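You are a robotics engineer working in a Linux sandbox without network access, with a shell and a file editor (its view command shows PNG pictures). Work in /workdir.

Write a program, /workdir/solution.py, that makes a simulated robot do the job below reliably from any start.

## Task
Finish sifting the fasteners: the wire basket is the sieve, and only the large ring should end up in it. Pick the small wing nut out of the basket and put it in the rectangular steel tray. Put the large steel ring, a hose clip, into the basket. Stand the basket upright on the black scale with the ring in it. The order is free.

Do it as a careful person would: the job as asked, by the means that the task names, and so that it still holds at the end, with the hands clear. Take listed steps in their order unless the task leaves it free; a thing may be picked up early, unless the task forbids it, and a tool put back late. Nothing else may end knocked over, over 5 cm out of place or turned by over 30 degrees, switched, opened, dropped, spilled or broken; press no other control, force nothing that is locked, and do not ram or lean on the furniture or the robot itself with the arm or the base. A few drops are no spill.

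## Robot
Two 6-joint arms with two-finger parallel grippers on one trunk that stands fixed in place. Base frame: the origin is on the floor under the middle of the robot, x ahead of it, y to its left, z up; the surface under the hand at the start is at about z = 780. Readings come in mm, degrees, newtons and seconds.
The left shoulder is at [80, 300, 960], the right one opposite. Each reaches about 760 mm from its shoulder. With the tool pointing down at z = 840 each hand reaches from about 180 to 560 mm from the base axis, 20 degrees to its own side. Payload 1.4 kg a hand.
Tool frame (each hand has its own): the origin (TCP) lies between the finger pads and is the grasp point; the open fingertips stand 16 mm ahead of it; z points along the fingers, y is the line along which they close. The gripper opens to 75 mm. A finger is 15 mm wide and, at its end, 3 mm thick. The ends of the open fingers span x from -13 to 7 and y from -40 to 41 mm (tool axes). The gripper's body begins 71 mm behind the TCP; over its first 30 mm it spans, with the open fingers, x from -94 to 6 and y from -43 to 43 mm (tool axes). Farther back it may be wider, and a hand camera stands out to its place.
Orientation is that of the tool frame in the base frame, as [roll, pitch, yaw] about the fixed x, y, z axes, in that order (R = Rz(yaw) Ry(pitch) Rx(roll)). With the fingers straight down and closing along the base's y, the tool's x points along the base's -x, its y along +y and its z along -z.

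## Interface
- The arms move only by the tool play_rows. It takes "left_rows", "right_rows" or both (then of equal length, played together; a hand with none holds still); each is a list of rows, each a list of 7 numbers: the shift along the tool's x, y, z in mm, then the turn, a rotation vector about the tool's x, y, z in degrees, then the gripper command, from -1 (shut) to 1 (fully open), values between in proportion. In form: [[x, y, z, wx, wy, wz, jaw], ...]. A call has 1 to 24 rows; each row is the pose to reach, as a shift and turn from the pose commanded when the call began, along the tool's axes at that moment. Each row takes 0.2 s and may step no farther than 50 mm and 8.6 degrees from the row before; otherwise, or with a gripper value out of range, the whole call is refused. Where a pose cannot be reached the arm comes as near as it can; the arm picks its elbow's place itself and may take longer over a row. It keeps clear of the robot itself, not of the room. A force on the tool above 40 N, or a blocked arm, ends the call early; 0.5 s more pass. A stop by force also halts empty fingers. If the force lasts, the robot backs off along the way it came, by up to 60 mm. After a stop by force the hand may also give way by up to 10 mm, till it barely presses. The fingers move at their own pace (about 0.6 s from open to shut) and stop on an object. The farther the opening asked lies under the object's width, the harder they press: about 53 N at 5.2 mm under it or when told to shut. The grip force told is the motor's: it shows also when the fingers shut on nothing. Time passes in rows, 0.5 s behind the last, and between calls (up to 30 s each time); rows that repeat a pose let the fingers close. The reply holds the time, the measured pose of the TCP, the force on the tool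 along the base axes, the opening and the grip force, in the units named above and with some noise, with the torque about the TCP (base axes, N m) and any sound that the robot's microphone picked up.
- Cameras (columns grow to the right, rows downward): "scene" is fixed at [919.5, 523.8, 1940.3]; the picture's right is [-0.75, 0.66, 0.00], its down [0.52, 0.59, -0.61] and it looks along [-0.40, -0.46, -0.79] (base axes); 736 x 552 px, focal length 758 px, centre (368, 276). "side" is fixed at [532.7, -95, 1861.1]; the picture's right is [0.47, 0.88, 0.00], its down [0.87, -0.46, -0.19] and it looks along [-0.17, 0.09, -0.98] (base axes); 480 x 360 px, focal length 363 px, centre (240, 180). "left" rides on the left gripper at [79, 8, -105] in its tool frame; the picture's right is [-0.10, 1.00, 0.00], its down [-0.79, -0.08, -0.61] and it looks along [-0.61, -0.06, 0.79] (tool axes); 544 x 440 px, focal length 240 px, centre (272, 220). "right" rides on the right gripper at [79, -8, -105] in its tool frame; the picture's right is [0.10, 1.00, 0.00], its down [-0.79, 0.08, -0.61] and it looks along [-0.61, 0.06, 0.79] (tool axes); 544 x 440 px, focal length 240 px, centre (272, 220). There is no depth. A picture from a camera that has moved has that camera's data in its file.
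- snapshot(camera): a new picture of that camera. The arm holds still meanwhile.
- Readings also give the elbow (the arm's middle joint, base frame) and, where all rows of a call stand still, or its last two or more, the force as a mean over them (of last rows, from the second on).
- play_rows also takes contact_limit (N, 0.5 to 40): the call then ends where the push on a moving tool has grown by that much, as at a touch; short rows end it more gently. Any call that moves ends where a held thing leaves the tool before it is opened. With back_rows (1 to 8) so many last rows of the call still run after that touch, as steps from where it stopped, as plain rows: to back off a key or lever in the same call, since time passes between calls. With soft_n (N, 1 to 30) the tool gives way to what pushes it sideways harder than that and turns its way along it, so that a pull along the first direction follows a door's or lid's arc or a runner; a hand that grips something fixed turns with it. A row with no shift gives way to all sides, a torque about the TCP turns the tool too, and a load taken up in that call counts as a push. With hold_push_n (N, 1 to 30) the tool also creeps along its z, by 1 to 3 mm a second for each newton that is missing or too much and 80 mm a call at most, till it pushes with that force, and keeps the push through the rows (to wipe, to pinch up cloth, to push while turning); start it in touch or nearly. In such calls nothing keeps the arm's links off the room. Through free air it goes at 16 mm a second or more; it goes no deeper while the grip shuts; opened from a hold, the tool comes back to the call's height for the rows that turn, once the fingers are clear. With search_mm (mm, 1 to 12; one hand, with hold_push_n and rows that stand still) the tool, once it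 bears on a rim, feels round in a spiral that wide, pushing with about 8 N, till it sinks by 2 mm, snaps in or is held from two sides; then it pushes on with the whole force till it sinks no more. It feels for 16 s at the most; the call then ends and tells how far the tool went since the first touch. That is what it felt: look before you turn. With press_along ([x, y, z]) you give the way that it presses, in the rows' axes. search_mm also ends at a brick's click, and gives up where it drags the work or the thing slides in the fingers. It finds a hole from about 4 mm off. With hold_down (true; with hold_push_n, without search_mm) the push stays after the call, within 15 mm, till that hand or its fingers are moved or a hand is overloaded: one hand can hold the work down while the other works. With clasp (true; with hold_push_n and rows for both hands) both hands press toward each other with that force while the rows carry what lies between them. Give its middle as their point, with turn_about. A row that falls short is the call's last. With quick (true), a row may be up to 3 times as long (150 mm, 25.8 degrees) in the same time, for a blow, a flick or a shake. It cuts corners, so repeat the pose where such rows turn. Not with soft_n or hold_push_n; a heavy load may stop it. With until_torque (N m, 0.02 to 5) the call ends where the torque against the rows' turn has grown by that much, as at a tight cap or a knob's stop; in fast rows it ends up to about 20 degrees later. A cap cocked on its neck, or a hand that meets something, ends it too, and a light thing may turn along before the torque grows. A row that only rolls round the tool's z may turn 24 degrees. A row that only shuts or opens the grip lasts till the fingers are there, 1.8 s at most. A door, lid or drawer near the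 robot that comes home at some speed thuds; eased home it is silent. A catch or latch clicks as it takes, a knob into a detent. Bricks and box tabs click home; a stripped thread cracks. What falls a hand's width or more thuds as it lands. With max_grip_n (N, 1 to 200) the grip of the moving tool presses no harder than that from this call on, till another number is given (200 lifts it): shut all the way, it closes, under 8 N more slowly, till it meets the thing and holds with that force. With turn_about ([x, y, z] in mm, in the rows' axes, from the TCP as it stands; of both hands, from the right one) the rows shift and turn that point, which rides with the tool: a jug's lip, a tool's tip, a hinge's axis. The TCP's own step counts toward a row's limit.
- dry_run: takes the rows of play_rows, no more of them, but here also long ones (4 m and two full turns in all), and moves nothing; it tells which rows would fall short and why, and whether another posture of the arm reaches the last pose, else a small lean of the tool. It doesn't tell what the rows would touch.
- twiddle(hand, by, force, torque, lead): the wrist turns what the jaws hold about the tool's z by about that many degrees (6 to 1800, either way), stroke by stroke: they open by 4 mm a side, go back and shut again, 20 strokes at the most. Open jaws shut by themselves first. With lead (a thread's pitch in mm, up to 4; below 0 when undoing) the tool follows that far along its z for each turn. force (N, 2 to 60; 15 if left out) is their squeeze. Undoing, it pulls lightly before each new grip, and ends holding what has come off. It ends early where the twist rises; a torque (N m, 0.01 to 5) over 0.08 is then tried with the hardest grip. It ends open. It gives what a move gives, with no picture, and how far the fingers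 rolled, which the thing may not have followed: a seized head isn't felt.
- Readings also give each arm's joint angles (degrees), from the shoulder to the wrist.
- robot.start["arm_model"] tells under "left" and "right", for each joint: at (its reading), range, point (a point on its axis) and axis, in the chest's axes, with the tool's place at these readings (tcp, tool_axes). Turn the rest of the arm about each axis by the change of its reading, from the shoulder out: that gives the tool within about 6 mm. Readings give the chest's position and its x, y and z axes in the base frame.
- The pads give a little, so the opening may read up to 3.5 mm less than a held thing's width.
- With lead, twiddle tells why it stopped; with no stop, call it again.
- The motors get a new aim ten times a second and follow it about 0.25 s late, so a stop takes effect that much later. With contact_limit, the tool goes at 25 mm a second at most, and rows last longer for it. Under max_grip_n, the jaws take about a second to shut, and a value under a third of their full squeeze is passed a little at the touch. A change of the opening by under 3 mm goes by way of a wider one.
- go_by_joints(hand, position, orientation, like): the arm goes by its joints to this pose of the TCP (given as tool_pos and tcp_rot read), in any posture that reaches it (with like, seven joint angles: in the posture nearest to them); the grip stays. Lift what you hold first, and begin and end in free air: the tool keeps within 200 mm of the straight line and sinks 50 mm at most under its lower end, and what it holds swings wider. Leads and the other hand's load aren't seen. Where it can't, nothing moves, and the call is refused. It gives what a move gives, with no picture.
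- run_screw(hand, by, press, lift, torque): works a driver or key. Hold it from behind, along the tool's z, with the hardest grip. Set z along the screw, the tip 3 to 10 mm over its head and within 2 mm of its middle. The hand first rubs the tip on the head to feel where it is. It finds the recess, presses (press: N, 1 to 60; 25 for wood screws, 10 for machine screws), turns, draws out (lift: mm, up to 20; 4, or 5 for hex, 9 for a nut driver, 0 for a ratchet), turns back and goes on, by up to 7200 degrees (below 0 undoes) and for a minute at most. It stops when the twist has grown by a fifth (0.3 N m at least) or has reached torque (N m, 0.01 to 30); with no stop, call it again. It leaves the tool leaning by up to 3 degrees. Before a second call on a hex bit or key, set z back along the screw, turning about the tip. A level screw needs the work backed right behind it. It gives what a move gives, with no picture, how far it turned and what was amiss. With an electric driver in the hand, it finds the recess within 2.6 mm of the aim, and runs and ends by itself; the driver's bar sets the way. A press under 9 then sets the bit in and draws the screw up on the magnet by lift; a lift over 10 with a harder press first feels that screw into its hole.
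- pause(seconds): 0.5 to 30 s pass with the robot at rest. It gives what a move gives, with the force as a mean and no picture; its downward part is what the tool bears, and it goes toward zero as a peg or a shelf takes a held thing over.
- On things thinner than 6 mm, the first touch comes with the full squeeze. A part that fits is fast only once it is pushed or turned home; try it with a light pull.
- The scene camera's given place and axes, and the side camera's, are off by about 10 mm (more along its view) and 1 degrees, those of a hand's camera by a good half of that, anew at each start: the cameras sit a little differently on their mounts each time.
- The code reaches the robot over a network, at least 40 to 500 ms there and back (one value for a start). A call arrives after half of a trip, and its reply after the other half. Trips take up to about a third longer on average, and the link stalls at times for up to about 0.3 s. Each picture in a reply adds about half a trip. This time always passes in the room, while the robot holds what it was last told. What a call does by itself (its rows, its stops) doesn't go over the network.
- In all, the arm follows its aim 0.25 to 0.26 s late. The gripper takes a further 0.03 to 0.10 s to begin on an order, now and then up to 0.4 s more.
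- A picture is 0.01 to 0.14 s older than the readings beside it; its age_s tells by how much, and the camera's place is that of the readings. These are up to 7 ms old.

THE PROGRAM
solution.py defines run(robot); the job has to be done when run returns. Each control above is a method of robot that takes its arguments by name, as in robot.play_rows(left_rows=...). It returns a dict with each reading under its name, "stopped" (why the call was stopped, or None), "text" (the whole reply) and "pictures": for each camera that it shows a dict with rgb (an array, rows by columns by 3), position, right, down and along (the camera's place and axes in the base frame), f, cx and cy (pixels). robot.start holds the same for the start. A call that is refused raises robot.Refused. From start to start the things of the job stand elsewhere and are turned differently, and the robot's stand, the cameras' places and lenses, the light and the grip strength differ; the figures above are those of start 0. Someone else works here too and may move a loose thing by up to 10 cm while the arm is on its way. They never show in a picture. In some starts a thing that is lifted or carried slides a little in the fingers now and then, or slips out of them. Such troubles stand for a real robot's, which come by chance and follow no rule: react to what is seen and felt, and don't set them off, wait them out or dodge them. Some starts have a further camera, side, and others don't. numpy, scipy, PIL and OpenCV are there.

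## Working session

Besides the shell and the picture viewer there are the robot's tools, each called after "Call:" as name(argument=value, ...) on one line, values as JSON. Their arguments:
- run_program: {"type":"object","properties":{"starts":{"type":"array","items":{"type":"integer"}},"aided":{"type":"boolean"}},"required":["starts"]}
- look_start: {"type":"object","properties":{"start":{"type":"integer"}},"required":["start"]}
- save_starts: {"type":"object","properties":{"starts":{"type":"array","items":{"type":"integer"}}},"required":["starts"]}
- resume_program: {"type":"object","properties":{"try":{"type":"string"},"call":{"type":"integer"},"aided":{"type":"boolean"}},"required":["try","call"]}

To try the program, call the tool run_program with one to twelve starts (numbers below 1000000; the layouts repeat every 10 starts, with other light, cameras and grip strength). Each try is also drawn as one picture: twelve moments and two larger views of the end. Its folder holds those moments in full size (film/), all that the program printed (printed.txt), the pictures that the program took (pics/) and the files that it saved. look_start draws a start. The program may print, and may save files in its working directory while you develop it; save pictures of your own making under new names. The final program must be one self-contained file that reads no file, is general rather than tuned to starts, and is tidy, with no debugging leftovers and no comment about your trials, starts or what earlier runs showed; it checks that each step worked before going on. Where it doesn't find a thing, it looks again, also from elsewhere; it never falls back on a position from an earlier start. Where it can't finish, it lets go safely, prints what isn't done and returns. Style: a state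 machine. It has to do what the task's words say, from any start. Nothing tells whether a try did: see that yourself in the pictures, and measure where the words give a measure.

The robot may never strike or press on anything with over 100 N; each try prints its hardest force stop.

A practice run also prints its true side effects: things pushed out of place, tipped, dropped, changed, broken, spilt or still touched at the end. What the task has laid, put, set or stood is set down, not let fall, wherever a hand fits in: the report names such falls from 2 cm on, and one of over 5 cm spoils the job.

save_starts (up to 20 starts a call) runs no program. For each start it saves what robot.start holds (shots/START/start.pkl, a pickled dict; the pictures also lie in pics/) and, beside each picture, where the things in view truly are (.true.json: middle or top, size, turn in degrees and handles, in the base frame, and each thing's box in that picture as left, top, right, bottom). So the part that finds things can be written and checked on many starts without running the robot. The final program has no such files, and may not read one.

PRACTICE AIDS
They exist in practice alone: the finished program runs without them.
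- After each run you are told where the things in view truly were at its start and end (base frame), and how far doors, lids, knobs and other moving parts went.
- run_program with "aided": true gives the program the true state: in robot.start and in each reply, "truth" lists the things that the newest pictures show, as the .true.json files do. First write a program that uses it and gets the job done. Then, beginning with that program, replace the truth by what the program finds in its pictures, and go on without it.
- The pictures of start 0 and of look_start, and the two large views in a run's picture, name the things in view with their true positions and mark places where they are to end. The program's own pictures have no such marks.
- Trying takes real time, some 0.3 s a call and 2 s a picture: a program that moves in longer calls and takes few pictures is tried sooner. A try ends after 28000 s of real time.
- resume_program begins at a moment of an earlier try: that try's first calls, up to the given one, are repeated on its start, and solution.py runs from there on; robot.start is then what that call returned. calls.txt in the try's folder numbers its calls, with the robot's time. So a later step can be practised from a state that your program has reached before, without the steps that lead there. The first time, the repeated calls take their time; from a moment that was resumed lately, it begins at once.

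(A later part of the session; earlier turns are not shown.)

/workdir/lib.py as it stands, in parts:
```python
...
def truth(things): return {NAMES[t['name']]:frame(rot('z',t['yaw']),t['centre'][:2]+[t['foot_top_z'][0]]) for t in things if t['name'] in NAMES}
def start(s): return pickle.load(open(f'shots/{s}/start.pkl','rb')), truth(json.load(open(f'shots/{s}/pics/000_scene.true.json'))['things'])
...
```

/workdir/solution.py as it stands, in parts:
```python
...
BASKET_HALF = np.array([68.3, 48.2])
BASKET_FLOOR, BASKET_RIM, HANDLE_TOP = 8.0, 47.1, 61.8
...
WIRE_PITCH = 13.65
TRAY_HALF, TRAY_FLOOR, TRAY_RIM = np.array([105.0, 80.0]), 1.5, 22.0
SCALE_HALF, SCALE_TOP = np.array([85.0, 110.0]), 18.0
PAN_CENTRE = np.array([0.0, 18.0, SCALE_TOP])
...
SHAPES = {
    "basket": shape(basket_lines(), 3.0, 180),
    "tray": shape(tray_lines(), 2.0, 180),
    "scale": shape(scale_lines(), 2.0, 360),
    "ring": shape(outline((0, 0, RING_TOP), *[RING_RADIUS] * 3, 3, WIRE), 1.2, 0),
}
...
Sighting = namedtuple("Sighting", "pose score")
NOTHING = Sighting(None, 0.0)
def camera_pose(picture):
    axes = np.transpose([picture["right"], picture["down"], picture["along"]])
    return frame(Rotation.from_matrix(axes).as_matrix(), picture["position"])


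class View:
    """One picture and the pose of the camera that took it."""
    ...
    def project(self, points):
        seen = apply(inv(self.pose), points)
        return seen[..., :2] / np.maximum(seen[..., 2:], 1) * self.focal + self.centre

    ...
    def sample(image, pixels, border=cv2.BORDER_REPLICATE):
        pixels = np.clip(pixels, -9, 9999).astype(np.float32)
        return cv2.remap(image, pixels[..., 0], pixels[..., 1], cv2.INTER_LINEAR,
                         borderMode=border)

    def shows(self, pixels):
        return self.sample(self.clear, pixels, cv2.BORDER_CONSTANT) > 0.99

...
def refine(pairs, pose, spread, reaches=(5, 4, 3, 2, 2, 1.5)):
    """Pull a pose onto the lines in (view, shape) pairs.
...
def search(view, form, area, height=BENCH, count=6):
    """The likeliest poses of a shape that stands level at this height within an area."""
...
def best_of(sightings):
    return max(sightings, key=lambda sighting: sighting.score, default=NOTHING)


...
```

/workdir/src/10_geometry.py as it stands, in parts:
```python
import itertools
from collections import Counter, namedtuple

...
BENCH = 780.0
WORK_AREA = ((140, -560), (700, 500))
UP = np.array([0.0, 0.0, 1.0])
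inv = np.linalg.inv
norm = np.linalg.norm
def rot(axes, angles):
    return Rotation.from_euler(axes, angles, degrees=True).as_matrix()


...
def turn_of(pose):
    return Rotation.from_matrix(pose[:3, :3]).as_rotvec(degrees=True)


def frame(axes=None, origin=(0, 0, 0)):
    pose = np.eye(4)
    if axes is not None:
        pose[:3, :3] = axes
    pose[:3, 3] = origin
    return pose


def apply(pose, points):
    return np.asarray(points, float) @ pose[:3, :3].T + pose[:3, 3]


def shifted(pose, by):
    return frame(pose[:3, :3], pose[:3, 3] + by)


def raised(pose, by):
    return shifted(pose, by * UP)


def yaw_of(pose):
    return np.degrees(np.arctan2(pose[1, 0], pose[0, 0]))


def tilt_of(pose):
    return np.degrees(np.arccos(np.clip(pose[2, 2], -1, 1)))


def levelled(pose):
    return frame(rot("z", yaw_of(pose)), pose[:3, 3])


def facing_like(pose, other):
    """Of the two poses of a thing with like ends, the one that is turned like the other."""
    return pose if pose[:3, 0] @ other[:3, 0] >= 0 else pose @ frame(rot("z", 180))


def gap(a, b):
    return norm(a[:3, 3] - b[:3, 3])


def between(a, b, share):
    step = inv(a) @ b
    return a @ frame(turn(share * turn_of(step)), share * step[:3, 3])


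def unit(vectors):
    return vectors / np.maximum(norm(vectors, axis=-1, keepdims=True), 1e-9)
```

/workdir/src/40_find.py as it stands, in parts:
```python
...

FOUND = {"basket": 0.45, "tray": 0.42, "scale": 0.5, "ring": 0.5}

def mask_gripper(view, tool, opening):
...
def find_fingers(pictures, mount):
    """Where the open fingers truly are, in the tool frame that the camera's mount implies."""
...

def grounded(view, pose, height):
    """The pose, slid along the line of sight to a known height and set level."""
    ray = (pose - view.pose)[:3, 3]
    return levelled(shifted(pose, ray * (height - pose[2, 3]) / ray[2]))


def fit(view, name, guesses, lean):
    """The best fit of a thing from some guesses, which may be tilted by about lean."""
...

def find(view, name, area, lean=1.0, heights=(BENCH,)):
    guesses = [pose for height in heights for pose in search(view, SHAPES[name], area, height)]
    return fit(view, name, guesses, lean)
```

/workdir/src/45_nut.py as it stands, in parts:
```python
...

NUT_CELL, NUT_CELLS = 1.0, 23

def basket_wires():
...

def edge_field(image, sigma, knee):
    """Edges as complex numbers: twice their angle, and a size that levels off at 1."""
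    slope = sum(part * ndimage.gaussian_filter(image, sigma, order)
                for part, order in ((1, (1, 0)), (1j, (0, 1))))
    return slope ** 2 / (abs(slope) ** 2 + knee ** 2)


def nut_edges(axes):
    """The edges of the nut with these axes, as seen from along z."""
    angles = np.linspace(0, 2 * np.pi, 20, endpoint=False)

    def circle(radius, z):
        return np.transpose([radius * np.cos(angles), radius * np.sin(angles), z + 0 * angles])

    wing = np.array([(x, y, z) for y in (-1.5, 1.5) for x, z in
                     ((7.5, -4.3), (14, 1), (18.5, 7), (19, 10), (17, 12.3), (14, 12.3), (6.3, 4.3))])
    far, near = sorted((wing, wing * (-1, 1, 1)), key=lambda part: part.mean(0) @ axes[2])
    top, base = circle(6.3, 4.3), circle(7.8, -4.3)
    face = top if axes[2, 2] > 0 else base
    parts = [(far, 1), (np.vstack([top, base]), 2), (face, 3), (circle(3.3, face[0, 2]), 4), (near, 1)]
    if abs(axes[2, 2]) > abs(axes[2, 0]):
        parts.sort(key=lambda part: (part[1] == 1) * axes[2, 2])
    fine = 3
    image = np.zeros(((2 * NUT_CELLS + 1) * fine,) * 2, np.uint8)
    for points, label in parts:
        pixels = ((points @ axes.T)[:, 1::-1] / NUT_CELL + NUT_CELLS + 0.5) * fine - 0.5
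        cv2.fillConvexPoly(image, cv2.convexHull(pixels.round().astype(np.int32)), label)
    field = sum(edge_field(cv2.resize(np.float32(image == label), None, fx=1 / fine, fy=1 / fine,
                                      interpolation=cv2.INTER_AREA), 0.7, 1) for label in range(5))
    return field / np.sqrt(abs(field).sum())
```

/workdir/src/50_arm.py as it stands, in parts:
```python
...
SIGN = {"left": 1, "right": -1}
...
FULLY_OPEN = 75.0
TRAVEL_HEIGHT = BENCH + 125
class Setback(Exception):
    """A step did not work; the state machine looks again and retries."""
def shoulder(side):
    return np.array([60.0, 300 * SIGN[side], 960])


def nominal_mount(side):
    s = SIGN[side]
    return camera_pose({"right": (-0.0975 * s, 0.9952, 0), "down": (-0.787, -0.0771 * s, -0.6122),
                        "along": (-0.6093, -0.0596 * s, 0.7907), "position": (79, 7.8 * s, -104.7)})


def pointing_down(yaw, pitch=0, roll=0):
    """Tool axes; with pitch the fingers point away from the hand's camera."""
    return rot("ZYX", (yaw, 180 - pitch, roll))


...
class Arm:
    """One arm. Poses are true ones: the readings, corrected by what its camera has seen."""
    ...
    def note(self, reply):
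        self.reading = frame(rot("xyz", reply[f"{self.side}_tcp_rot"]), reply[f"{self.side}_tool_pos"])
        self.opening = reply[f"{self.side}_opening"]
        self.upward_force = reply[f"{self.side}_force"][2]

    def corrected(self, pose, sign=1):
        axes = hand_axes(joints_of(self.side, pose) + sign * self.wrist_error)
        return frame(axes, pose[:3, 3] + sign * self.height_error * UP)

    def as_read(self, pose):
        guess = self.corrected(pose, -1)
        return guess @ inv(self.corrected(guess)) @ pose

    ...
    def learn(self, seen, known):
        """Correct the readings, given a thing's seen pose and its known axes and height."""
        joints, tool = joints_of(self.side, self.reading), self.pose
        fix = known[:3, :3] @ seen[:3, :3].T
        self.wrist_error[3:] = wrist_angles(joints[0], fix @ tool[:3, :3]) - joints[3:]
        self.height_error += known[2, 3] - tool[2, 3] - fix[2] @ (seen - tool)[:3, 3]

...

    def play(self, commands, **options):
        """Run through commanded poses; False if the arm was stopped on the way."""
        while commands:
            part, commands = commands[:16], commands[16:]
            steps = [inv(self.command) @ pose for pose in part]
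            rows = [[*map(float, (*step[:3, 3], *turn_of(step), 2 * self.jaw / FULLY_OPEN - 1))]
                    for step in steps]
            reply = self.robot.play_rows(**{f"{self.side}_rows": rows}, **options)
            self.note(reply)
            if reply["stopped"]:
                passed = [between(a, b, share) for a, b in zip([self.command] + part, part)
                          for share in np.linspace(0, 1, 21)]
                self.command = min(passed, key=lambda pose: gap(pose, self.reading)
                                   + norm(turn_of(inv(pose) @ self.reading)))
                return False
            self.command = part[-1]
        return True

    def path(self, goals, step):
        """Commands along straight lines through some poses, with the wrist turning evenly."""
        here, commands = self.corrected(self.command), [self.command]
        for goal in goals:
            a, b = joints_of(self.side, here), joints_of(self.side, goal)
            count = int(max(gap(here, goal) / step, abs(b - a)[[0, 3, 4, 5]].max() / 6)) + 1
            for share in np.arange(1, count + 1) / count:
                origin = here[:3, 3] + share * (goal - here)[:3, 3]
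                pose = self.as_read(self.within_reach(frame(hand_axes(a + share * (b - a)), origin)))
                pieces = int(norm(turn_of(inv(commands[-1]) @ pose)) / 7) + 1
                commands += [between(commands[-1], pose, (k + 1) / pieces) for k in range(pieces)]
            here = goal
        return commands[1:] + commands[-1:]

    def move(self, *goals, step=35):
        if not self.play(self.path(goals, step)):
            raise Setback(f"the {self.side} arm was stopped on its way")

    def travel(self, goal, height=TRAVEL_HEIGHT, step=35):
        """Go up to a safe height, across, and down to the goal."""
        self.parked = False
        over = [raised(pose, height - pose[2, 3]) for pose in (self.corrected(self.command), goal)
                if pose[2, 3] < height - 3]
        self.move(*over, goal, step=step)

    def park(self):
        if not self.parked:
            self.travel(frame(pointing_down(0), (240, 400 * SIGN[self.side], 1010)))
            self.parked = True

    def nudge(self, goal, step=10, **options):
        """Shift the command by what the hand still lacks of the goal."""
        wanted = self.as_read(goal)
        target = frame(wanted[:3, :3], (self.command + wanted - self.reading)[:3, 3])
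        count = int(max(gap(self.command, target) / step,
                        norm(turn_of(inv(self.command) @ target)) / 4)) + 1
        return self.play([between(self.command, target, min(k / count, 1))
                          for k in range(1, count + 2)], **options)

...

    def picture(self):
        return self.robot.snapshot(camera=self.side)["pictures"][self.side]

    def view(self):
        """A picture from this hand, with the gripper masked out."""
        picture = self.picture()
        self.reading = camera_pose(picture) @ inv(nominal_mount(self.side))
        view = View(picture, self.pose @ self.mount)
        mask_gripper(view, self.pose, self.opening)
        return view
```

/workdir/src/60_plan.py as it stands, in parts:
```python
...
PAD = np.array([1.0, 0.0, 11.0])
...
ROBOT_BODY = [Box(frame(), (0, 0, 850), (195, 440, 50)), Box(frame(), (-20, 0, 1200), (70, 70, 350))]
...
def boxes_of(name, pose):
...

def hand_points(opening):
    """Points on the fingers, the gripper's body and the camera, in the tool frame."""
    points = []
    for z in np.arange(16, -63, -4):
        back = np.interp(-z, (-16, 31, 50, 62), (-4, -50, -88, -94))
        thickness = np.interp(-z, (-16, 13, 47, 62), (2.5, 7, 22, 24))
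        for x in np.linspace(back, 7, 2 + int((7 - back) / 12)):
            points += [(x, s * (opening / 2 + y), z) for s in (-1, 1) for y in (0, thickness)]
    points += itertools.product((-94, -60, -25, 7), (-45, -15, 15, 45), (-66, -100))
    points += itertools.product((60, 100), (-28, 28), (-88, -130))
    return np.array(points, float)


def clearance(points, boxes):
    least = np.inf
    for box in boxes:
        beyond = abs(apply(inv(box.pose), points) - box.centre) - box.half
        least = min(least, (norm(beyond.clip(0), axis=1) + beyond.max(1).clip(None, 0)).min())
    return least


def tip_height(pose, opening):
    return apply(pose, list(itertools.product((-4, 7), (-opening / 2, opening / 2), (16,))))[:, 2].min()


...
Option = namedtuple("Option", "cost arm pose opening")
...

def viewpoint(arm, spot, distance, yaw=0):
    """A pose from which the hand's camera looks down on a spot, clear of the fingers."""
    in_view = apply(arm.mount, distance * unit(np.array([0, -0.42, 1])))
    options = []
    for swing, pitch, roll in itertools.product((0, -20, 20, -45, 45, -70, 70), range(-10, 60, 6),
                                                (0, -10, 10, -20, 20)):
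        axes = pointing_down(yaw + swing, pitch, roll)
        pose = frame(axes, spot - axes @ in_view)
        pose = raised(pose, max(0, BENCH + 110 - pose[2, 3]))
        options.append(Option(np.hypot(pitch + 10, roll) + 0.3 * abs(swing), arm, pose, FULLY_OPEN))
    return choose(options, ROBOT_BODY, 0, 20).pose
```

```bash
cd /workdir && python - <<'EOF'
import re
def sub(f,a,b):
    s=open(f).read(); assert a in s,(f,a); open(f,'w').write(s.replace(a,b))
sub('src/10_geometry.py','import itertools\n','import functools\nimport itertools\n')
sub('src/10_geometry.py','def between(','''def angle_between(a, b):
    return norm(turn_of(inv(a) @ b))


def between(''')
s=open('src/50_arm.py').read()
a=s.index('    def play(self'); b=s.index('    def path(self')
s=s[:a]+'''    def play(self, commands):
        """Run through commanded poses; a stop on the way is a setback."""
        while commands:
            part, commands = commands[:16], commands[16:]
            steps = [inv(self.command) @ pose for pose in part]
            rows = [[*map(float, (*step[:3, 3], *turn_of(step), 2 * self.jaw / FULLY_OPEN - 1))]
                    for step in steps]
            reply = self.robot.play_rows(**{f"{self.side}_rows": rows})
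            self.note(reply)
            if reply["stopped"] or self.lag(part[-1]) > 45:
                self.command = min((between(a, b, share) for a, b in zip([self.command] + part, part)
                                    for share in np.linspace(0, 1, 21)), key=self.lag)
                if self.lag(self.command) > 25:
                    self.command = self.reading
                raise Setback(f"the {self.side} arm stopped: {reply['stopped'] or 'it fell short'}")
            self.command = part[-1]

    def lag(self, command):
        return gap(command, self.reading) + 2 * angle_between(command, self.reading)

'''+s[b:]
a=s.index('    def move(self'); b=s.index('    def travel(self')
s=s[:a]+s[b:]
s=s.replace("self.move(*over, goal, step=step)","self.play(self.path([*over, goal], step))")
a=s.index('    def nudge(self'); b=s.index('    def picture(self')
s=s[:a]+'''    def nudge(self, goal):
        """Shift the command by what the hand still lacks of the goal."""
        wanted = self.as_read(goal)
        target = frame(wanted[:3, :3], (self.command + wanted - self.reading)[:3, 3])
        count = int(max(gap(self.command, target) / 8, angle_between(self.command, target) / 4)) + 1
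        self.play([between(self.command, target, (k + 1) / count) for k in range(count)])

    def lower(self, goal):
        """Sink in short steps to the goal, or till something bears the hand; the height left."""
        free = np.inf
        for _ in range(20):
            error = (goal - self.pose)[:3, 3]
            if error[2] > -0.7 or self.upward_force > free + 3.5:
                break
            sink = min(-error[2], np.clip(-0.6 * error[2], 3, 18))
            if self.sinking:
                free = min(free + 0.3, self.upward_force)
            self.nudge(frame(goal[:3, :3], self.pose[:3, 3] + (*0.8 * error[:2], -sink)))
            self.sinking = True
        self.sinking = False
        return self.pose[2, 3] - goal[2, 3]

    def rise(self, by):
        self.nudge(raised(self.pose, by))

    def set_jaw(self, opening):
        self.jaw = float(np.clip(opening, 0, FULLY_OPEN))
        self.play([self.command] * 3)

'''+s[b:]
s=s.replace('''        free = np.inf
        for _ in range(20):''','''        free = np.inf
        for step in range(20):''').replace("            if self.sinking:\n","            if step:\n").replace("            self.sinking = True\n        self.sinking = False\n","")
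s=s.replace("        self.nudge(raised(self.pose, by))\n","        self.play(self.path([raised(self.corrected(self.command), by)], 12))\n")
a=s.index('    def picture(self')
s=s[:a]+'''    def view(self):
        """A picture from this hand, with the gripper masked out."""
        picture = self.robot.snapshot(camera=self.side)["pictures"][self.side]
        if not self.calibrated:
            first = self.robot.start["pictures"].get(self.side, picture)
            fingers = find_fingers([first, picture], nominal_mount(self.side))
            self.mount = inv(fingers.pose) @ nominal_mount(self.side)
        self.reading = camera_pose(picture) @ inv(nominal_mount(self.side))
        view = View(picture, self.pose @ self.mount)
        mask_gripper(view, self.pose, self.opening)
        return view


'''
open('src/50_arm.py','w').write(s)

s=open('src/45_nut.py').read()
s=s.replace('NUT_CELL, NUT_CELLS = 1.0, 23','''NUT_SPAN, NUT_TILE = 23, 22


def circle(radius, z):
    angles = np.linspace(0, 2 * np.pi, 20, endpoint=False)
    return np.transpose([radius * np.cos(angles), radius * np.sin(angles), z + 0 * angles])


HUB_TOP, HUB_BASE = circle(6.3, 4.3), circle(7.8, -4.3)
HUB = np.vstack([HUB_TOP, HUB_BASE])
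WINGS = [np.array([(s * x, y, z) for y in (-1.5, 1.5) for x, z in
                   ((7.5, -4.3), (14, 1), (18.5, 7), (19, 10), (17, 12.3), (14, 12.3), (6.3, 4.3))])
         for s in (-1, 1)]''')
a=s.index('def nut_edges')
s=s[:a]+'''def nut_edges(axes):
    """The edges of a nut with these axes, seen from along z, on a millimetre grid."""
    far, near = sorted(WINGS, key=lambda wing: wing.mean(0) @ axes[2])
    face = HUB_TOP if axes[2, 2] > 0 else HUB_BASE
    parts = [(far, 1), (HUB, 2), (face, 3), (circle(3.3, face[0, 2]), 4), (near, 1)]
    if abs(axes[2, 2]) > abs(axes[2, 0]):
        parts.sort(key=lambda part: (part[1] == 1) * axes[2, 2])
    size, fine = 2 * NUT_SPAN + 1, 3
    image = np.zeros((size * fine, size * fine), np.uint8)
    for points, label in parts:
        pixels = ((points @ axes.T)[:, 1::-1] + size / 2) * fine - 0.5
        cv2.fillConvexPoly(image, cv2.convexHull(pixels.round().astype(np.int32)), label)
    field = sum(edge_field((image == label).reshape(size, fine, size, fine).mean((1, 3)), 1)
                for label in range(5))
    return field / np.sqrt(72 * abs(field).sum())


@functools.cache
def nut_templates():
    poses = []
    for tilt in range(0, 181, 18):
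        spins = max(1, round(10 * np.sin(np.radians(tilt))))
        poses += [rot("ZXZ", (heading, tilt, 180 * k / spins))
                  for k in range(spins) for heading in range(0, 360, 12)]
    return poses, np.complex64([nut_edges(axes).ravel() for axes in poses]).view(np.float32)


def loose_edges(view, plane, span, basket):
    """The edges on a millimetre grid in a plane, without those of the basket's wires."""
    grid = np.arange(-span, span + 1)
    pixels = view.plan(plane, grid, grid)
    field = edge_field(view.sample(view.log, pixels), 0.04) * view.shows(pixels)
    eye = (inv(plane) @ view.pose)[:3, 3]
    for wire in basket_wires():
        rays = apply(inv(plane) @ basket, wire) - eye
        corners = eye[:2] + rays[:, :2] * eye[2] / np.maximum(-rays[:, 2:], 20) + span
        for a, b in zip(corners, corners[1:]):
            ends = np.int32([a[::-1] * 8, b[::-1] * 8])
            near = cv2.polylines(np.zeros(field.shape, np.uint8), [ends], False, 1, 7, shift=3) > 0
            part = field[near]
            field[near] = part * ((part * complex(*unit(b - a)).conjugate() ** 2).real > -0.7 * abs(part))
    return field


def match_nut(view, spot, basket):
    """The best match of the nut within a tile around a spot."""
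    z = unit(view.pose[:3, 3] - spot)
    x = unit(np.cross((0, 1, 0), z))
    plane = frame(np.transpose([x, np.cross(z, x), z]), spot)
    field = loose_edges(view, plane, NUT_TILE + NUT_SPAN, basket)
    field = np.complex64(field - ndimage.gaussian_filter(field, 5))
    size, shifts = 2 * NUT_SPAN + 1, 2 * NUT_TILE + 1
    windows = np.lib.stride_tricks.sliding_window_view(field, (size, size)).reshape(-1, size ** 2)
    poses, templates = nut_templates()
    scores = (templates @ windows.view(np.float32).T).reshape(-1, shifts, shifts)
    k, i, j = np.unravel_index(scores.argmax(), scores.shape)
    return Sighting(plane @ frame(poses[k], (i - NUT_TILE, j - NUT_TILE, 0)), scores.max())


'''
s=s.replace("def edge_field(image, sigma, knee):","def edge_field(image, knee):").replace("gaussian_filter(image, sigma, order)\n                for part","gaussian_filter(image, 0.7, order)\n                for part")
open('src/45_nut.py','w').write(s)

sub('src/40_find.py','''def grounded(view, pose, height):
    """The pose, slid along the line of sight to a known height and set level."""
    ray = (pose - view.pose)[:3, 3]
    return levelled(shifted(pose, ray * (height - pose[2, 3]) / ray[2]))
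''','''def grounded(view, pose, height):
    """The pose, slid along the line of sight to a known height."""
    ray = (pose - view.pose)[:3, 3]
    return shifted(pose, ray * (height - pose[2, 3]) / ray[2])
''')
sub('src/40_find.py','"ring": 0.5}','"ring": 0.45, "nut": 0.27}')
s=open('src/40_find.py').read(); s=s[:s.index('def find(view')]; open('src/40_find.py','w').write(s)

s=open('src/60_plan.py').read()
a=s.index('def tip_height'); b=s.index('def viewpoint')
s=s[:a]+'''Option = namedtuple("Option", "cost pose opening")


def choose(arm, options, boxes, hover, room=8):
    """The cheapest option that is in reach and free, also on the way down from hover above it."""
    best = Option(np.inf, None, None)
    for option in sorted(options, key=lambda option: option.cost):
        if option.cost >= best.cost:
            break
        slack = arm.slack(option.pose)
        if slack < 4 or (slack := min(slack, arm.slack(raised(option.pose, hover)))) < 4:
            continue
        points = apply(option.pose, hand_points(option.opening))
        free = clearance(np.vstack([points + z * UP for z in (0, 15, 30, 45)]), boxes)
        cost = option.cost + 1.5 * max(0, 14 - slack) + 5 * max(0, room - free)
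        if free > 0.5 and cost < best.cost:
            best = option._replace(cost=cost)
    return best


@functools.cache
def posture(pitch, roll, opening):
    """The hand with its pads over the origin and its lowest fingertip at that height."""
    axes = pointing_down(0, pitch, roll)
    tips = np.array(list(itertools.product((-4, 7), (-opening / 2, opening / 2), (16,))))
    return frame(axes, (*(-axes @ PAD)[:2], -(tips @ axes[2]).min()))


def postures(opening, like):
    """All postures, which cost the more the farther they lean otherwise than a given pose."""
    for pitch, roll in itertools.product(range(-10, 41, 5), (0, -6, 6, -12, 12, -20, 20, -30, 30)):
        pose = posture(pitch, roll, opening)
        yield 30 * norm(pose[2, :3] - like[2, :3]) + abs(roll), pose


'''+s[b:]
s=s.replace("def hand_points(","@functools.cache\ndef hand_points(")
s=s.replace("0.3 * abs(swing), arm, pose, FULLY_OPEN))","0.3 * abs(swing), pose, FULLY_OPEN))").replace("choose(options, ROBOT_BODY, 0, 20).pose","choose(arm, options, ROBOT_BODY, 0, 20).pose")
open('src/60_plan.py','w').write(s)
EOF
cat > src/65_world.py <<'EOF'
# ---------------------------------------------------------------- what lies where

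SURFACES = (("basket", BASKET_HALF, BASKET_FLOOR), ("tray", TRAY_HALF - 4, TRAY_FLOOR),
            ("scale", SCALE_HALF, SCALE_TOP))


class World(dict):
    """The poses of the things, each as it was last seen."""

    def over(self, name, half, pose):
        return name in self and (abs((inv(self[name]) @ pose)[:2, 3]) < half).all()

    def floor_under(self, pose):
        """The thing that a part lies in or on, if any, and the height of its surface."""
        for name, half, level in SURFACES:
            if self.over(name, half, pose):
                return name, apply(self[name], (*(inv(self[name]) @ pose)[:2, 3], level))[2]
        return None, BENCH

    def boxes(self):
        return ROBOT_BODY + [box for name, pose in self.items() for box in boxes_of(name, pose)]

    def ring_sighting(self, view, guess):
        """The ring near a guess, with its x axis toward the screw."""
        pose, score = fit(view, "ring", [guess], 4)
        for _ in range(2):
            pose = grounded(view, pose, self.floor_under(pose)[1])
        pose = frame(origin=pose[:3, 3])
        edges = abs(loose_edges(view, raised(pose, 7), 35, self["basket"]))
        screw = np.array(list(itertools.product(range(25, 31), range(-12, 13, 2), (0,))))
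        heading = max(range(0, 360, 5), key=lambda heading: ndimage.map_coordinates(
            edges, (screw @ rot("z", heading).T + 35).T[:2], order=1).sum())
        return Sighting(pose @ frame(rot("z", heading)), score)

    def nut_sighting(self, view, spot):
        pose, score = match_nut(view, spot, self["basket"])
        for _ in range(2):
            holder, floor = self.floor_under(pose)
            hub, wings = (-(points @ pose[2, :3]).min() for points in (HUB, np.vstack(WINGS)))
            pose = grounded(view, pose, floor + max(hub, wings - BASKET_FLOOR * (holder == "basket")))
        on_ring = "ring" in self and gap(pose, self["ring"] @ frame(origin=(8, 0, 5))) < 32
        on_print = holder == "scale" and not -65 < (inv(self["scale"]) @ pose)[1, 3] < 75
        return NOTHING if on_ring or on_print else Sighting(pose, score)

    def sighting(self, view, name, spot, reach):
        """The best sighting of a thing within reach of a spot."""
        if name == "nut":
            steps = 2 * NUT_TILE * np.arange(-(reach // 40), reach // 40 + 1)
            tiles = np.array([spot + (x, y, 0) for x in steps for y in steps])
            shown = view.shows(view.project(tiles)[None])[0]
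            return best_of(self.nut_sighting(view, tile) for tile in tiles[shown])
        area = spot[:2] - reach, spot[:2] + reach
        if name == "ring":
            guesses = search(view, SHAPES[name], area, self.floor_under(frame(origin=spot))[1], 12)
            return best_of(self.ring_sighting(view, guess) for guess in guesses)
        lean, heights = (5, (BENCH, BENCH + SCALE_TOP)) if name == "basket" else (1, (BENCH,))
        best = fit(view, name, [self[name]], lean) if name in self else NOTHING
        for height in heights:
            if best.score < FOUND[name] + 0.15:
                best = best_of([best, fit(view, name, search(view, SHAPES[name], area, height), lean)])
        return best

    def update_from(self, view, name, spot=None, reach=130):
        """Look for a thing in a view, by default near its last place; True if it is seen."""
        if spot is None:
            if name not in self:
                return False
            spot = self[name][:3, 3]
        pose, score = self.sighting(view, name, spot, reach)
        if score >= FOUND[name]:
            self[name] = pose
        return score >= FOUND[name]

    def guesses(self, pictures, name):
        """Rough poses of a thing from the fixed cameras, the likeliest first."""
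        sightings = []
        for view in map(View, pictures):
            for guess in search(view, SHAPES[name], WORK_AREA, count=20 if name == "ring" else 6):
                pose, score = refine([(view, SHAPES[name])], guess, (10, 10, 8, 1, 1, 5))
                pose = levelled(grounded(view, pose, BENCH))
                sightings.append(Sighting(pose, score - 0.3 * (self.floor_under(pose)[0] not in (None, name))))
        poses = []
        for pose, score in sorted(sightings, key=lambda sighting: -sighting.score):
            if score > 0.25 and all(gap(pose, other) > 100 for other in poses):
                poses.append(pose)
        return poses[:3]


EOF
cat > src/70_jobs.py <<'EOF'
# ---------------------------------------------------------------- the three transfers

class PartJob:
    """Take a small part and lay it on the floor of its target."""

    hover, first_lift = 80, 28

    def grip(self, arm, world):
        place = self.place(arm, world, posture(10, 0, 0), None)
        if place.pose is None:
            return place
        part = world[self.thing]
        spot = (*part[:2, 3], world.floor_under(part)[1] + 1)
        options = []
        for opening in self.openings:
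            leans = list(postures(opening, place.pose))
            for (swing, price), end in itertools.product(self.swings.items(), (0, 180)):
                base = frame(rot("z", yaw_of(part) + swing + end), spot)
                price += self.openings[0] - opening + 0.03 * angle_between(base @ leans[0][1], arm.pose)
                options += [Option(place.cost + price + cost, base @ pose, opening) for cost, pose in leans]
        return choose(arm, options, world.boxes(), self.hover)

    def place(self, arm, world, taken, held):
        options, leans = [], list(postures(self.release, taken))
        for (x, y), yaw in itertools.product(self.spots, range(0, 360, 15)):
            base = frame(rot("z", yaw), apply(world[self.target], (x, y, self.floor)))
            price = 0.3 * np.hypot(x, y) + 0.05 * angle_between(base @ leans[0][1], arm.pose)
            options += [Option(price + cost, base @ pose, self.release) for cost, pose in leans]
        return choose(arm, options, world.boxes(), self.hover)

    def done(self, world):
        return world.floor_under(world[self.thing])[0] == self.target


class NutJob(PartJob):
    thing, target, aim = "nut", "tray", "the wing nut in the tray"
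    swings = {swing: 0.6 * abs(swing) for swing in (0, -15, 15, -30, 30, -45, 45)}
    openings, widths, release = (34, 27, 21), (1.5, 22), 32
    spots, floor = list(itertools.product((0, -40, 40), (0, -25, 25))), TRAY_FLOOR


class RingJob(PartJob):
    thing, target, aim = "ring", "basket", "the ring in the basket"
    swings = {0: 0, -12: 3, 12: 3, -24: 9, 24: 9, -35: 20, 35: 20, 90: 35}
    openings, widths, release = (64, 56), (33, 54), 58
    spots, floor = [(k * WIRE_PITCH, 0) for k in range(-2, 3)], BASKET_FLOOR


class BasketJob:
    """Take the basket by the middle of a long wall and stand it on the scale's pan."""

    thing, target, aim = "basket", "scale", "the basket upright on the scale"
    hover, first_lift = 60, 38
    widths, release = (0.4, 9), 30

    def grip(self, arm, world):
        options = []
        for wall, end, pitch in itertools.product((-47.6, 47.6), (0, 180), range(0, 41, 5)):
            hold = frame(rot("z", end), (0, wall, BASKET_RIM - 26)) @ posture(pitch, 0, self.release)
            pose = world["basket"] @ hold
            cost = 0.5 * abs(pitch - 20) + self.place(arm, world, pose, inv(hold)).cost
            options.append(Option(cost + 0.02 * norm(pose[:3, 3] - shoulder(arm.side)), pose, self.release))
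        return choose(arm, options, world.boxes(), self.hover)

    def place(self, arm, world, taken, held):
        options = []
        for yaw in range(0, 360, 15):
            pose = levelled(world["scale"]) @ frame(rot("z", yaw), PAN_CENTRE) @ inv(held)
            askew = abs((yaw + 45) % 90 - 45)
            options.append(Option(0.6 * askew + 0.3 * angle_between(pose, taken), pose, self.release))
        return choose(arm, options, ROBOT_BODY, self.first_lift)

    def done(self, world):
        basket = inv(world["scale"]) @ world["basket"]
        return tilt_of(basket) < 5 and (abs(basket[:3, 3] - PAN_CENTRE) < (18, 18, 9)).all()


EOF
cat > src/80_task.py <<'EOF'
# ---------------------------------------------------------------- the state machine

MAX_TRIES = 7
SWEEP = [np.array([x, y, BENCH]) for x in (300, 420, 540) for y in (-380, -190, 0, 190, 380)]


class Sifter:
    """Each state is a method that returns the next state."""

    def __init__(self, robot):
        self.robot = robot
        self.arms = {side: Arm(robot, side) for side in SIGN}
        self.arm = self.arms["right"]
        self.world = World()
        self.jobs = [NutJob(), RingJob(), BasketJob()]
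        self.rota = itertools.cycle(self.jobs)
        self.job = None
        self.tries = Counter()
        self.confirmed, self.abandoned = set(), set()
        self.plan = self.taken = self.held = None

    def run(self):
        state = self.survey
        while state:
            try:
                state = state()
            except (Setback, self.robot.Refused) as setback:
                print(f"{state.__name__}: {setback}")
                self.tries[self.job] += 1
                state = self.recover if sum(self.tries.values()) < 6 * MAX_TRIES else None
        for job in self.jobs:
            print("done:" if job in self.confirmed else "NOT done:", job.aim)

    # ---- looking

    def fixed_pictures(self):
        return [self.robot.snapshot(camera=camera)["pictures"][camera]
                for camera in ("scene", "side") if camera in self.robot.start["pictures"]]

    def use(self, arm):
        """Bring this arm into play; the other keeps out of its way."""
        for other in self.arms.values():
            if other is not arm:
                other.park()
        self.arm = arm
        if not arm.calibrated:
            known = self.world.get("basket")
            view = self.locate("basket", arm)
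            seen = self.world["basket"]
            if known is None or gap(known, seen) > 60 or angle_between(facing_like(known, seen), seen) > 12:
                known = raised(levelled(seen), BENCH - seen[2, 3])
            arm.learn(seen, facing_like(known, seen))
            self.world["basket"] = arm.pose @ arm.mount @ inv(view.pose) @ seen
            arm.calibrated = True

    def likely_spots(self, name):
        """Where to look for a thing: its last place, what the fixed cameras suggest, all over."""
        last = self.world.get(name, self.world.get("basket", frame(origin=SWEEP[7])))[:3, 3]
        if name in self.world:
            yield from (last, last)
        if name == "nut":
            yield from [self.world[holder][:3, 3] for holder in ("basket", "tray")] * 2
        else:
            yield from (pose[:3, 3] for pose in self.world.guesses(self.fixed_pictures(), name))
        yield from sorted(SWEEP, key=lambda spot: norm(spot - last))[:9]

    def locate(self, name, arm=None):
        """Find a thing with a hand's camera and return the view that shows it."""
        for spot, swing in zip(self.likely_spots(name), itertools.cycle((0, 60, -30))):
            if arm is None:
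                across = spot[1] * SIGN[self.arm.side] < -110
                self.use(self.arms["left" if spot[1] > 0 else "right"] if across else self.arm)
            distance = 220 if name == "nut" else 270
            pose = viewpoint(self.arm, spot + 15 * UP, distance, -swing * SIGN[self.arm.side])
            if pose is None:
                continue
            if self.arm.lag(self.arm.as_read(pose)) > 25:
                self.arm.travel(pose)
            view = self.arm.view()
            if name in ("nut", "ring"):
                self.refresh(view, spot, name)
            if self.world.update_from(view, name, spot, 100 if name == "nut" else 130):
                return view
        raise Setback(f"the {name} is nowhere to be seen")

    def refresh(self, view, spot, but):
        """Update the large things that lie near a spot."""
        for name, half, _ in SURFACES:
            if name != but and self.world.over(name, half + 80, frame(origin=spot)):
                self.world.update_from(view, name)

    def aim(self, name, plan_from, hover):
        """Hover over a planned pose till a fresh look at the thing there agrees with the plan."""
        for attempt in range(5):
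            plan = plan_from()
            if plan.pose is None:
                raise Setback(f"the hand cannot get at the {name}")
            above = raised(plan.pose, hover)
            if attempt and gap(above, self.arm.pose) < 18 and angle_between(above, self.arm.pose) < 18:
                return plan
            far = gap(above, self.arm.pose) > 60 and self.held is None
            self.arm.jaw = plan.opening if self.held is None else 0
            self.arm.travel(above, TRAVEL_HEIGHT if far else above[2, 3], 35 if self.held is None else 20)
            view = self.arm.view()
            self.refresh(view, self.world[name][:3, 3], name)
            if not self.world.update_from(view, name, reach=30 if name == "nut" else 130):
                raise Setback(f"the {name} is not where it was")
        raise Setback(f"the looks at the {name} do not agree")

    def holding(self):
        return self.job.widths[0] < self.arm.opening < self.job.widths[1]

    # ---- states

    def survey(self):
        pictures = [self.robot.start["pictures"]["scene"]]
        for name in SHAPES:
            for pose in self.world.guesses(pictures, name)[:1]:
                self.world[name] = pose
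        return self.next_job

    def next_job(self):
        if len(self.confirmed | self.abandoned) == len(self.jobs):
            return self.withdraw
        self.job = next(job for job in self.rota if job not in self.confirmed | self.abandoned)
        return self.inspect

    def inspect(self):
        """See how the job stands; it counts as done only if one picture shows it so."""
        job = self.job
        view = self.locate(job.thing)
        if self.world.update_from(view, job.target) and job.done(self.world):
            self.confirmed.add(job)
            return self.next_job
        if self.tries[job] >= MAX_TRIES:
            self.abandoned.add(job)
            return self.next_job
        self.locate(job.target)
        return self.approach

    def approach(self):
        job = self.job
        self.use(min(self.arms.values(),
                     key=lambda arm: job.grip(arm, self.world).cost + 5 * (arm is not self.arm)))
        self.plan = self.aim(job.thing, lambda: job.grip(self.arm, self.world), job.hover)
        return self.grasp

    def grasp(self):
        self.confirmed.clear()
        if self.arm.lower(self.plan.pose) > 6:
            raise Setback("the fingers met something on their way down")
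        self.arm.set_jaw(0)
        if not self.holding():
            raise Setback(f"the fingers missed the {self.job.thing}")
        self.taken = self.arm.pose
        self.held = inv(self.taken) @ self.world[self.job.thing]
        return self.lift

    def lift(self):
        self.arm.rise(self.job.first_lift)
        stood = self.world["basket"]
        if self.job.thing == "basket":
            self.world["basket"] = self.arm.pose @ self.held
            if not self.world.update_from(self.arm.view(), "basket") or gap(stood, self.world["basket"]) < 12:
                raise Setback("the basket did not come up")
            self.held = inv(self.arm.pose) @ self.world["basket"]
        elif self.world.floor_under(self.world[self.job.thing])[0] == "basket":
            if not self.world.update_from(self.arm.view(), "basket") or tilt_of(inv(stood) @ self.world["basket"]) > 4:
                raise Setback(f"the {self.job.thing} is caught in the basket")
        return self.carry

    def carry(self):
        job = self.job
        hover = job.first_lift - SCALE_TOP if job.thing == "basket" else job.hover
        self.plan = self.aim(job.target, lambda: job.place(self.arm, self.world, self.taken, self.held), hover)
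        if not self.holding():
            raise Setback(f"the {job.thing} has slipped")
        return self.set_down

    def set_down(self):
        if self.arm.lower(raised(self.plan.pose, -4)) > 22:
            raise Setback(f"the {self.job.thing} met something on its way down")
        self.let_go()
        self.tries[self.job] += 1
        return self.inspect

    def let_go(self):
        if self.held is not None:
            pose = self.arm.pose @ self.held
            self.world[self.job.thing] = pose if self.holding() else raised(pose, BENCH - pose[2, 3])
            self.held = None
        if self.arm.jaw == 0:
            self.arm.set_jaw(max(self.job.release, self.arm.opening + 10))
        if self.arm.pose[2, 3] < BENCH + 85:
            self.arm.rise(BENCH + 100 - self.arm.pose[2, 3])
        self.arm.jaw = FULLY_OPEN

    def recover(self):
        """Put back what is still held, get clear, and start the job afresh."""
        if self.held is not None and self.holding() and self.taken is not None:
            taken, self.taken = self.taken, None
            height = max(self.arm.pose[2, 3], taken[2, 3] + self.job.first_lift)
            if norm((self.arm.pose - taken)[:2, 3]) > 15:
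                height = taken[2, 3] + (self.job.first_lift if self.job.thing == "basket" else self.job.hover)
            self.arm.travel(raised(taken, height - taken[2, 3]), height, 20)
            self.arm.lower(raised(taken, -4))
        self.let_go()
        if self.tries[self.job] > MAX_TRIES:
            self.abandoned.add(self.job)
            return self.next_job
        return self.inspect

    def withdraw(self):
        for arm in self.arms.values():
            arm.park()


def run(robot):
    Sifter(robot).run()
EOF
cat > dev_log.py <<'EOF'


# ---- development logging
import pickle as _pk, time as _time
np.set_printoptions(suppress=True, linewidth=170, precision=1)
_LOG = []; _TXT = []; _S = {}
_N = {'wire basket':'basket','drain tray':'tray','parts scale':'scale','hose clip':'ring','wing nut':'nut'}
def _say(*a): _TXT.append(f"[{_S['r'].n} {_S['r'].t:.0f}s] " + ' '.join(map(str, a)))
_print = print
def print(*a): _say('>>', *a); _print(f"[{_S['r'].n}]", ' '.join(map(str, a))[:150])
class _Spy:
    def __init__(s, robot): s.r = robot; s.start = robot.start; s.Refused = robot.Refused; s.truth = {}; s.n = 0; s.t = 0; s.keep(robot.start)
    def keep(s, reply):
        for t in reply.get('truth') or []:
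            o = s.truth.get(t['name'])
            if o and t['name'] in _N and norm(np.subtract(o['centre'], t['centre'])) > 2.5: _say('   truth', _N[t['name']], t['centre'], t['yaw'], t.get('tilt'))
            s.truth[t['name']] = t
        s.t = reply.get('time_s', s.t)
    def __getattr__(s, name):
        def call(**k):
            reply = getattr(s.r, name)(**k); s.n += 1; s.keep(reply)
            if reply['stopped']: _say('STOP', reply['stopped'][:300])
            for l in reply['text'].splitlines():
                if 'sound' in l or 'short' in l: _say('   text', l[:200])
            return reply
        return call
def _wrap(cls, name, after, before=None):
    old = getattr(cls, name)
    @functools.wraps(old)
    def new(self, *a, **k):
        if before: before(self, *a, **k)
        r = old(self, *a, **k)
        if after: after(self, r, *a, **k)
        return r
    setattr(cls, name, new)
def _v(self, v):
    _say(f'view#{len(_LOG)}', self.side, self.pose[:3, 3], 'open', self.opening)
    _LOG.append(dict(n=self.robot.n, side=self.side, png=cv2.imencode('.png', v.rgb.astype(np.uint8))[1], pose=v.pose, f=v.focal, tool=self.pose, opening=self.opening, truth=dict(self.robot.truth), tag=_S.get('tag'), world=dict(_S['m'].world), seen=[], calibrated=self.calibrated))
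_wrap(Arm, 'view', _v)
def _s(self, r, view, name, spot, reach):
    _LOG[-1]['seen'].append((name, r.pose, r.score, spot, reach))
    t = {_N.get(k): v for k, v in _S['r'].truth.items()}.get(name)
    if r.pose is None: return _say('   see', name, 'nothing')
    _say('   see', name, f'{r.score:.2f}', r.pose[:3, 3], f'yaw {yaw_of(r.pose):.0f} tilt {tilt_of(r.pose):.1f}', *(['err', r.pose[:2, 3] - t['centre'][:2], 'tyaw', t['yaw']] if t else []))
_wrap(World, 'sighting', _s)
_wrap(World, 'guesses', lambda self, r, p, name: _say('guesses', name, [q[:2, 3].round() for q in r]))
_wrap(Arm, 'nudge', lambda self, r, g: _S.setdefault('steps', []).append(f'{self.pose[2, 3] - BENCH:.1f}/{self.upward_force:.1f}'))
_wrap(Arm, 'lower', lambda self, r, g: _say('lower left', round(r, 1), 'xy', (self.pose - g)[:2, 3], f'ang {angle_between(self.pose, g):.1f} lean {180 - tilt_of(g):.0f} yaw {yaw_of(g) % 360 - 180:.0f}', *_S.pop('steps', [])))
_wrap(Arm, 'set_jaw', lambda self, r, o: _say('jaw', o, '->', self.opening))
_wrap(Arm, 'learn', lambda self, r, *a: _say('learn', self.side, self.wrist_error[3:], round(self.height_error, 1)))
for _n in ('survey next_job inspect approach grasp lift carry set_down recover withdraw').split():
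    _wrap(Sifter, _n, None, lambda self, _n=_n: (_S.update(tag=_n + ':' + str(self.job and self.job.thing)), _say('==', _S['tag'], *([f'cost {self.plan.cost:.0f}'] if _n in ('grasp', 'set_down') else []))))
def run(robot):
    _S['r'] = robot = _Spy(robot); t0 = _time.process_time()
    try: _S['m'] = Sifter(robot); _S['m'].run()
    finally:
        _print(f'calls {robot.n} views {len(_LOG)} t {robot.t:.0f} cpu {_time.process_time() - t0:.0f}')
        _pk.dump(_LOG, open('views.pkl', 'wb')); open('log.txt', 'w').write('\n'.join(_TXT) + '\n')
EOF
cat > mk.sh <<'EOF'
#!/bin/bash
cd /workdir
if [ "$1" = final ]; then cat src/*.py > solution.py; else cat src/*.py dev_log.py $1 > solution.py; fi
python -c "exec(open('solution.py').read())" && wc -l solution.py
EOF
chmod +x mk.sh; ./mk.sh; python --version
```

```text
1243 solution.py
Python 3.13.15
```

Call:
run_program(starts=[0], aided=true)

```text
start 0: the program ran to its end; ended at 799 s after 482 calls; force stops 0; side effects: none; picture: runs/009_start0/film.png
truly, at the start (base frame, mm): wing nut middle [450.0, -50.0, 798.0], turned -90.0 degrees; drain tray middle [501.0, -278.0, 791.0], turned 10.0 degrees; hose clip middle [322.0, -34.0, 786.0], turned -12.0 degrees; wire basket middle [450.0, -50.0, 811.0], turned -90.0 degrees; parts scale pan top [488.0, 170.0, 798.0], turned -90.0 degrees; parts scale tare button middle [384.0, 115.0, 799.0], slid to -0.0 (shut 0.0, open 2.0); parts scale middle [470.0, 170.0, 789.0], turned -90.0 degrees
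truly, at the end (base frame, mm): wing nut middle [503.0, -285.0, 794.0], turned -105.0 degrees; drain tray middle [501.0, -280.0, 791.0], turned 9.0 degrees; wire basket middle [494.0, 199.0, 829.0], turned -80.0 degrees; parts scale pan top [489.0, 200.0, 798.0], turned -81.0 degrees; parts scale tare button middle [394.0, 130.0, 799.0], slid to -0.0 (shut 0.0, open 2.0); parts scale middle [471.0, 197.0, 789.0], turned -81.0 degrees; vice jaw middle [270.0, -790.0, 850.0], slid to 0.0 (shut 0.0, open 80.0); vice screw bar middle [195.0, -790.0, 826.0], turned to 0.0 degrees (shut 0.0, open 200.0)
truly, parts that move: parts scale tare button slides from 0 (shut) to 2 (open) mm: -0 at the start, -0 to -0 on the way, -0 at the end; vice jaw slides from 0 (shut) to 80 (open) mm: 0 at the start, 0 to 0 on the way, 0 at the end; vice screw bar turns from 0 (shut) to 200 (open) degrees: 0 at the start, 0 to 0 on the way, 0 at the end
[61] grasp: the fingers missed the ring
[81] carry: the right arm stopped: stopped in row 9 (right hand): the held thing left the tool; the commanded pose is now the measured one
[121] inspect: the ring is nowhere to be seen
[159] inspect: the ring is nowhere to be seen
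[195] inspect: the ring is nowhere to be seen
[232] inspect: the ring is nowhere to be seen
[269] inspect: the ring is nowhere to be seen
[307] inspect: the ring is nowhere to be seen
[482] done: the wing nut in the tray
[482] NOT done: the ring in the basket
[482] NOT done: the basket upright on the scale
calls 482 views 137 t 799 cpu 66
```

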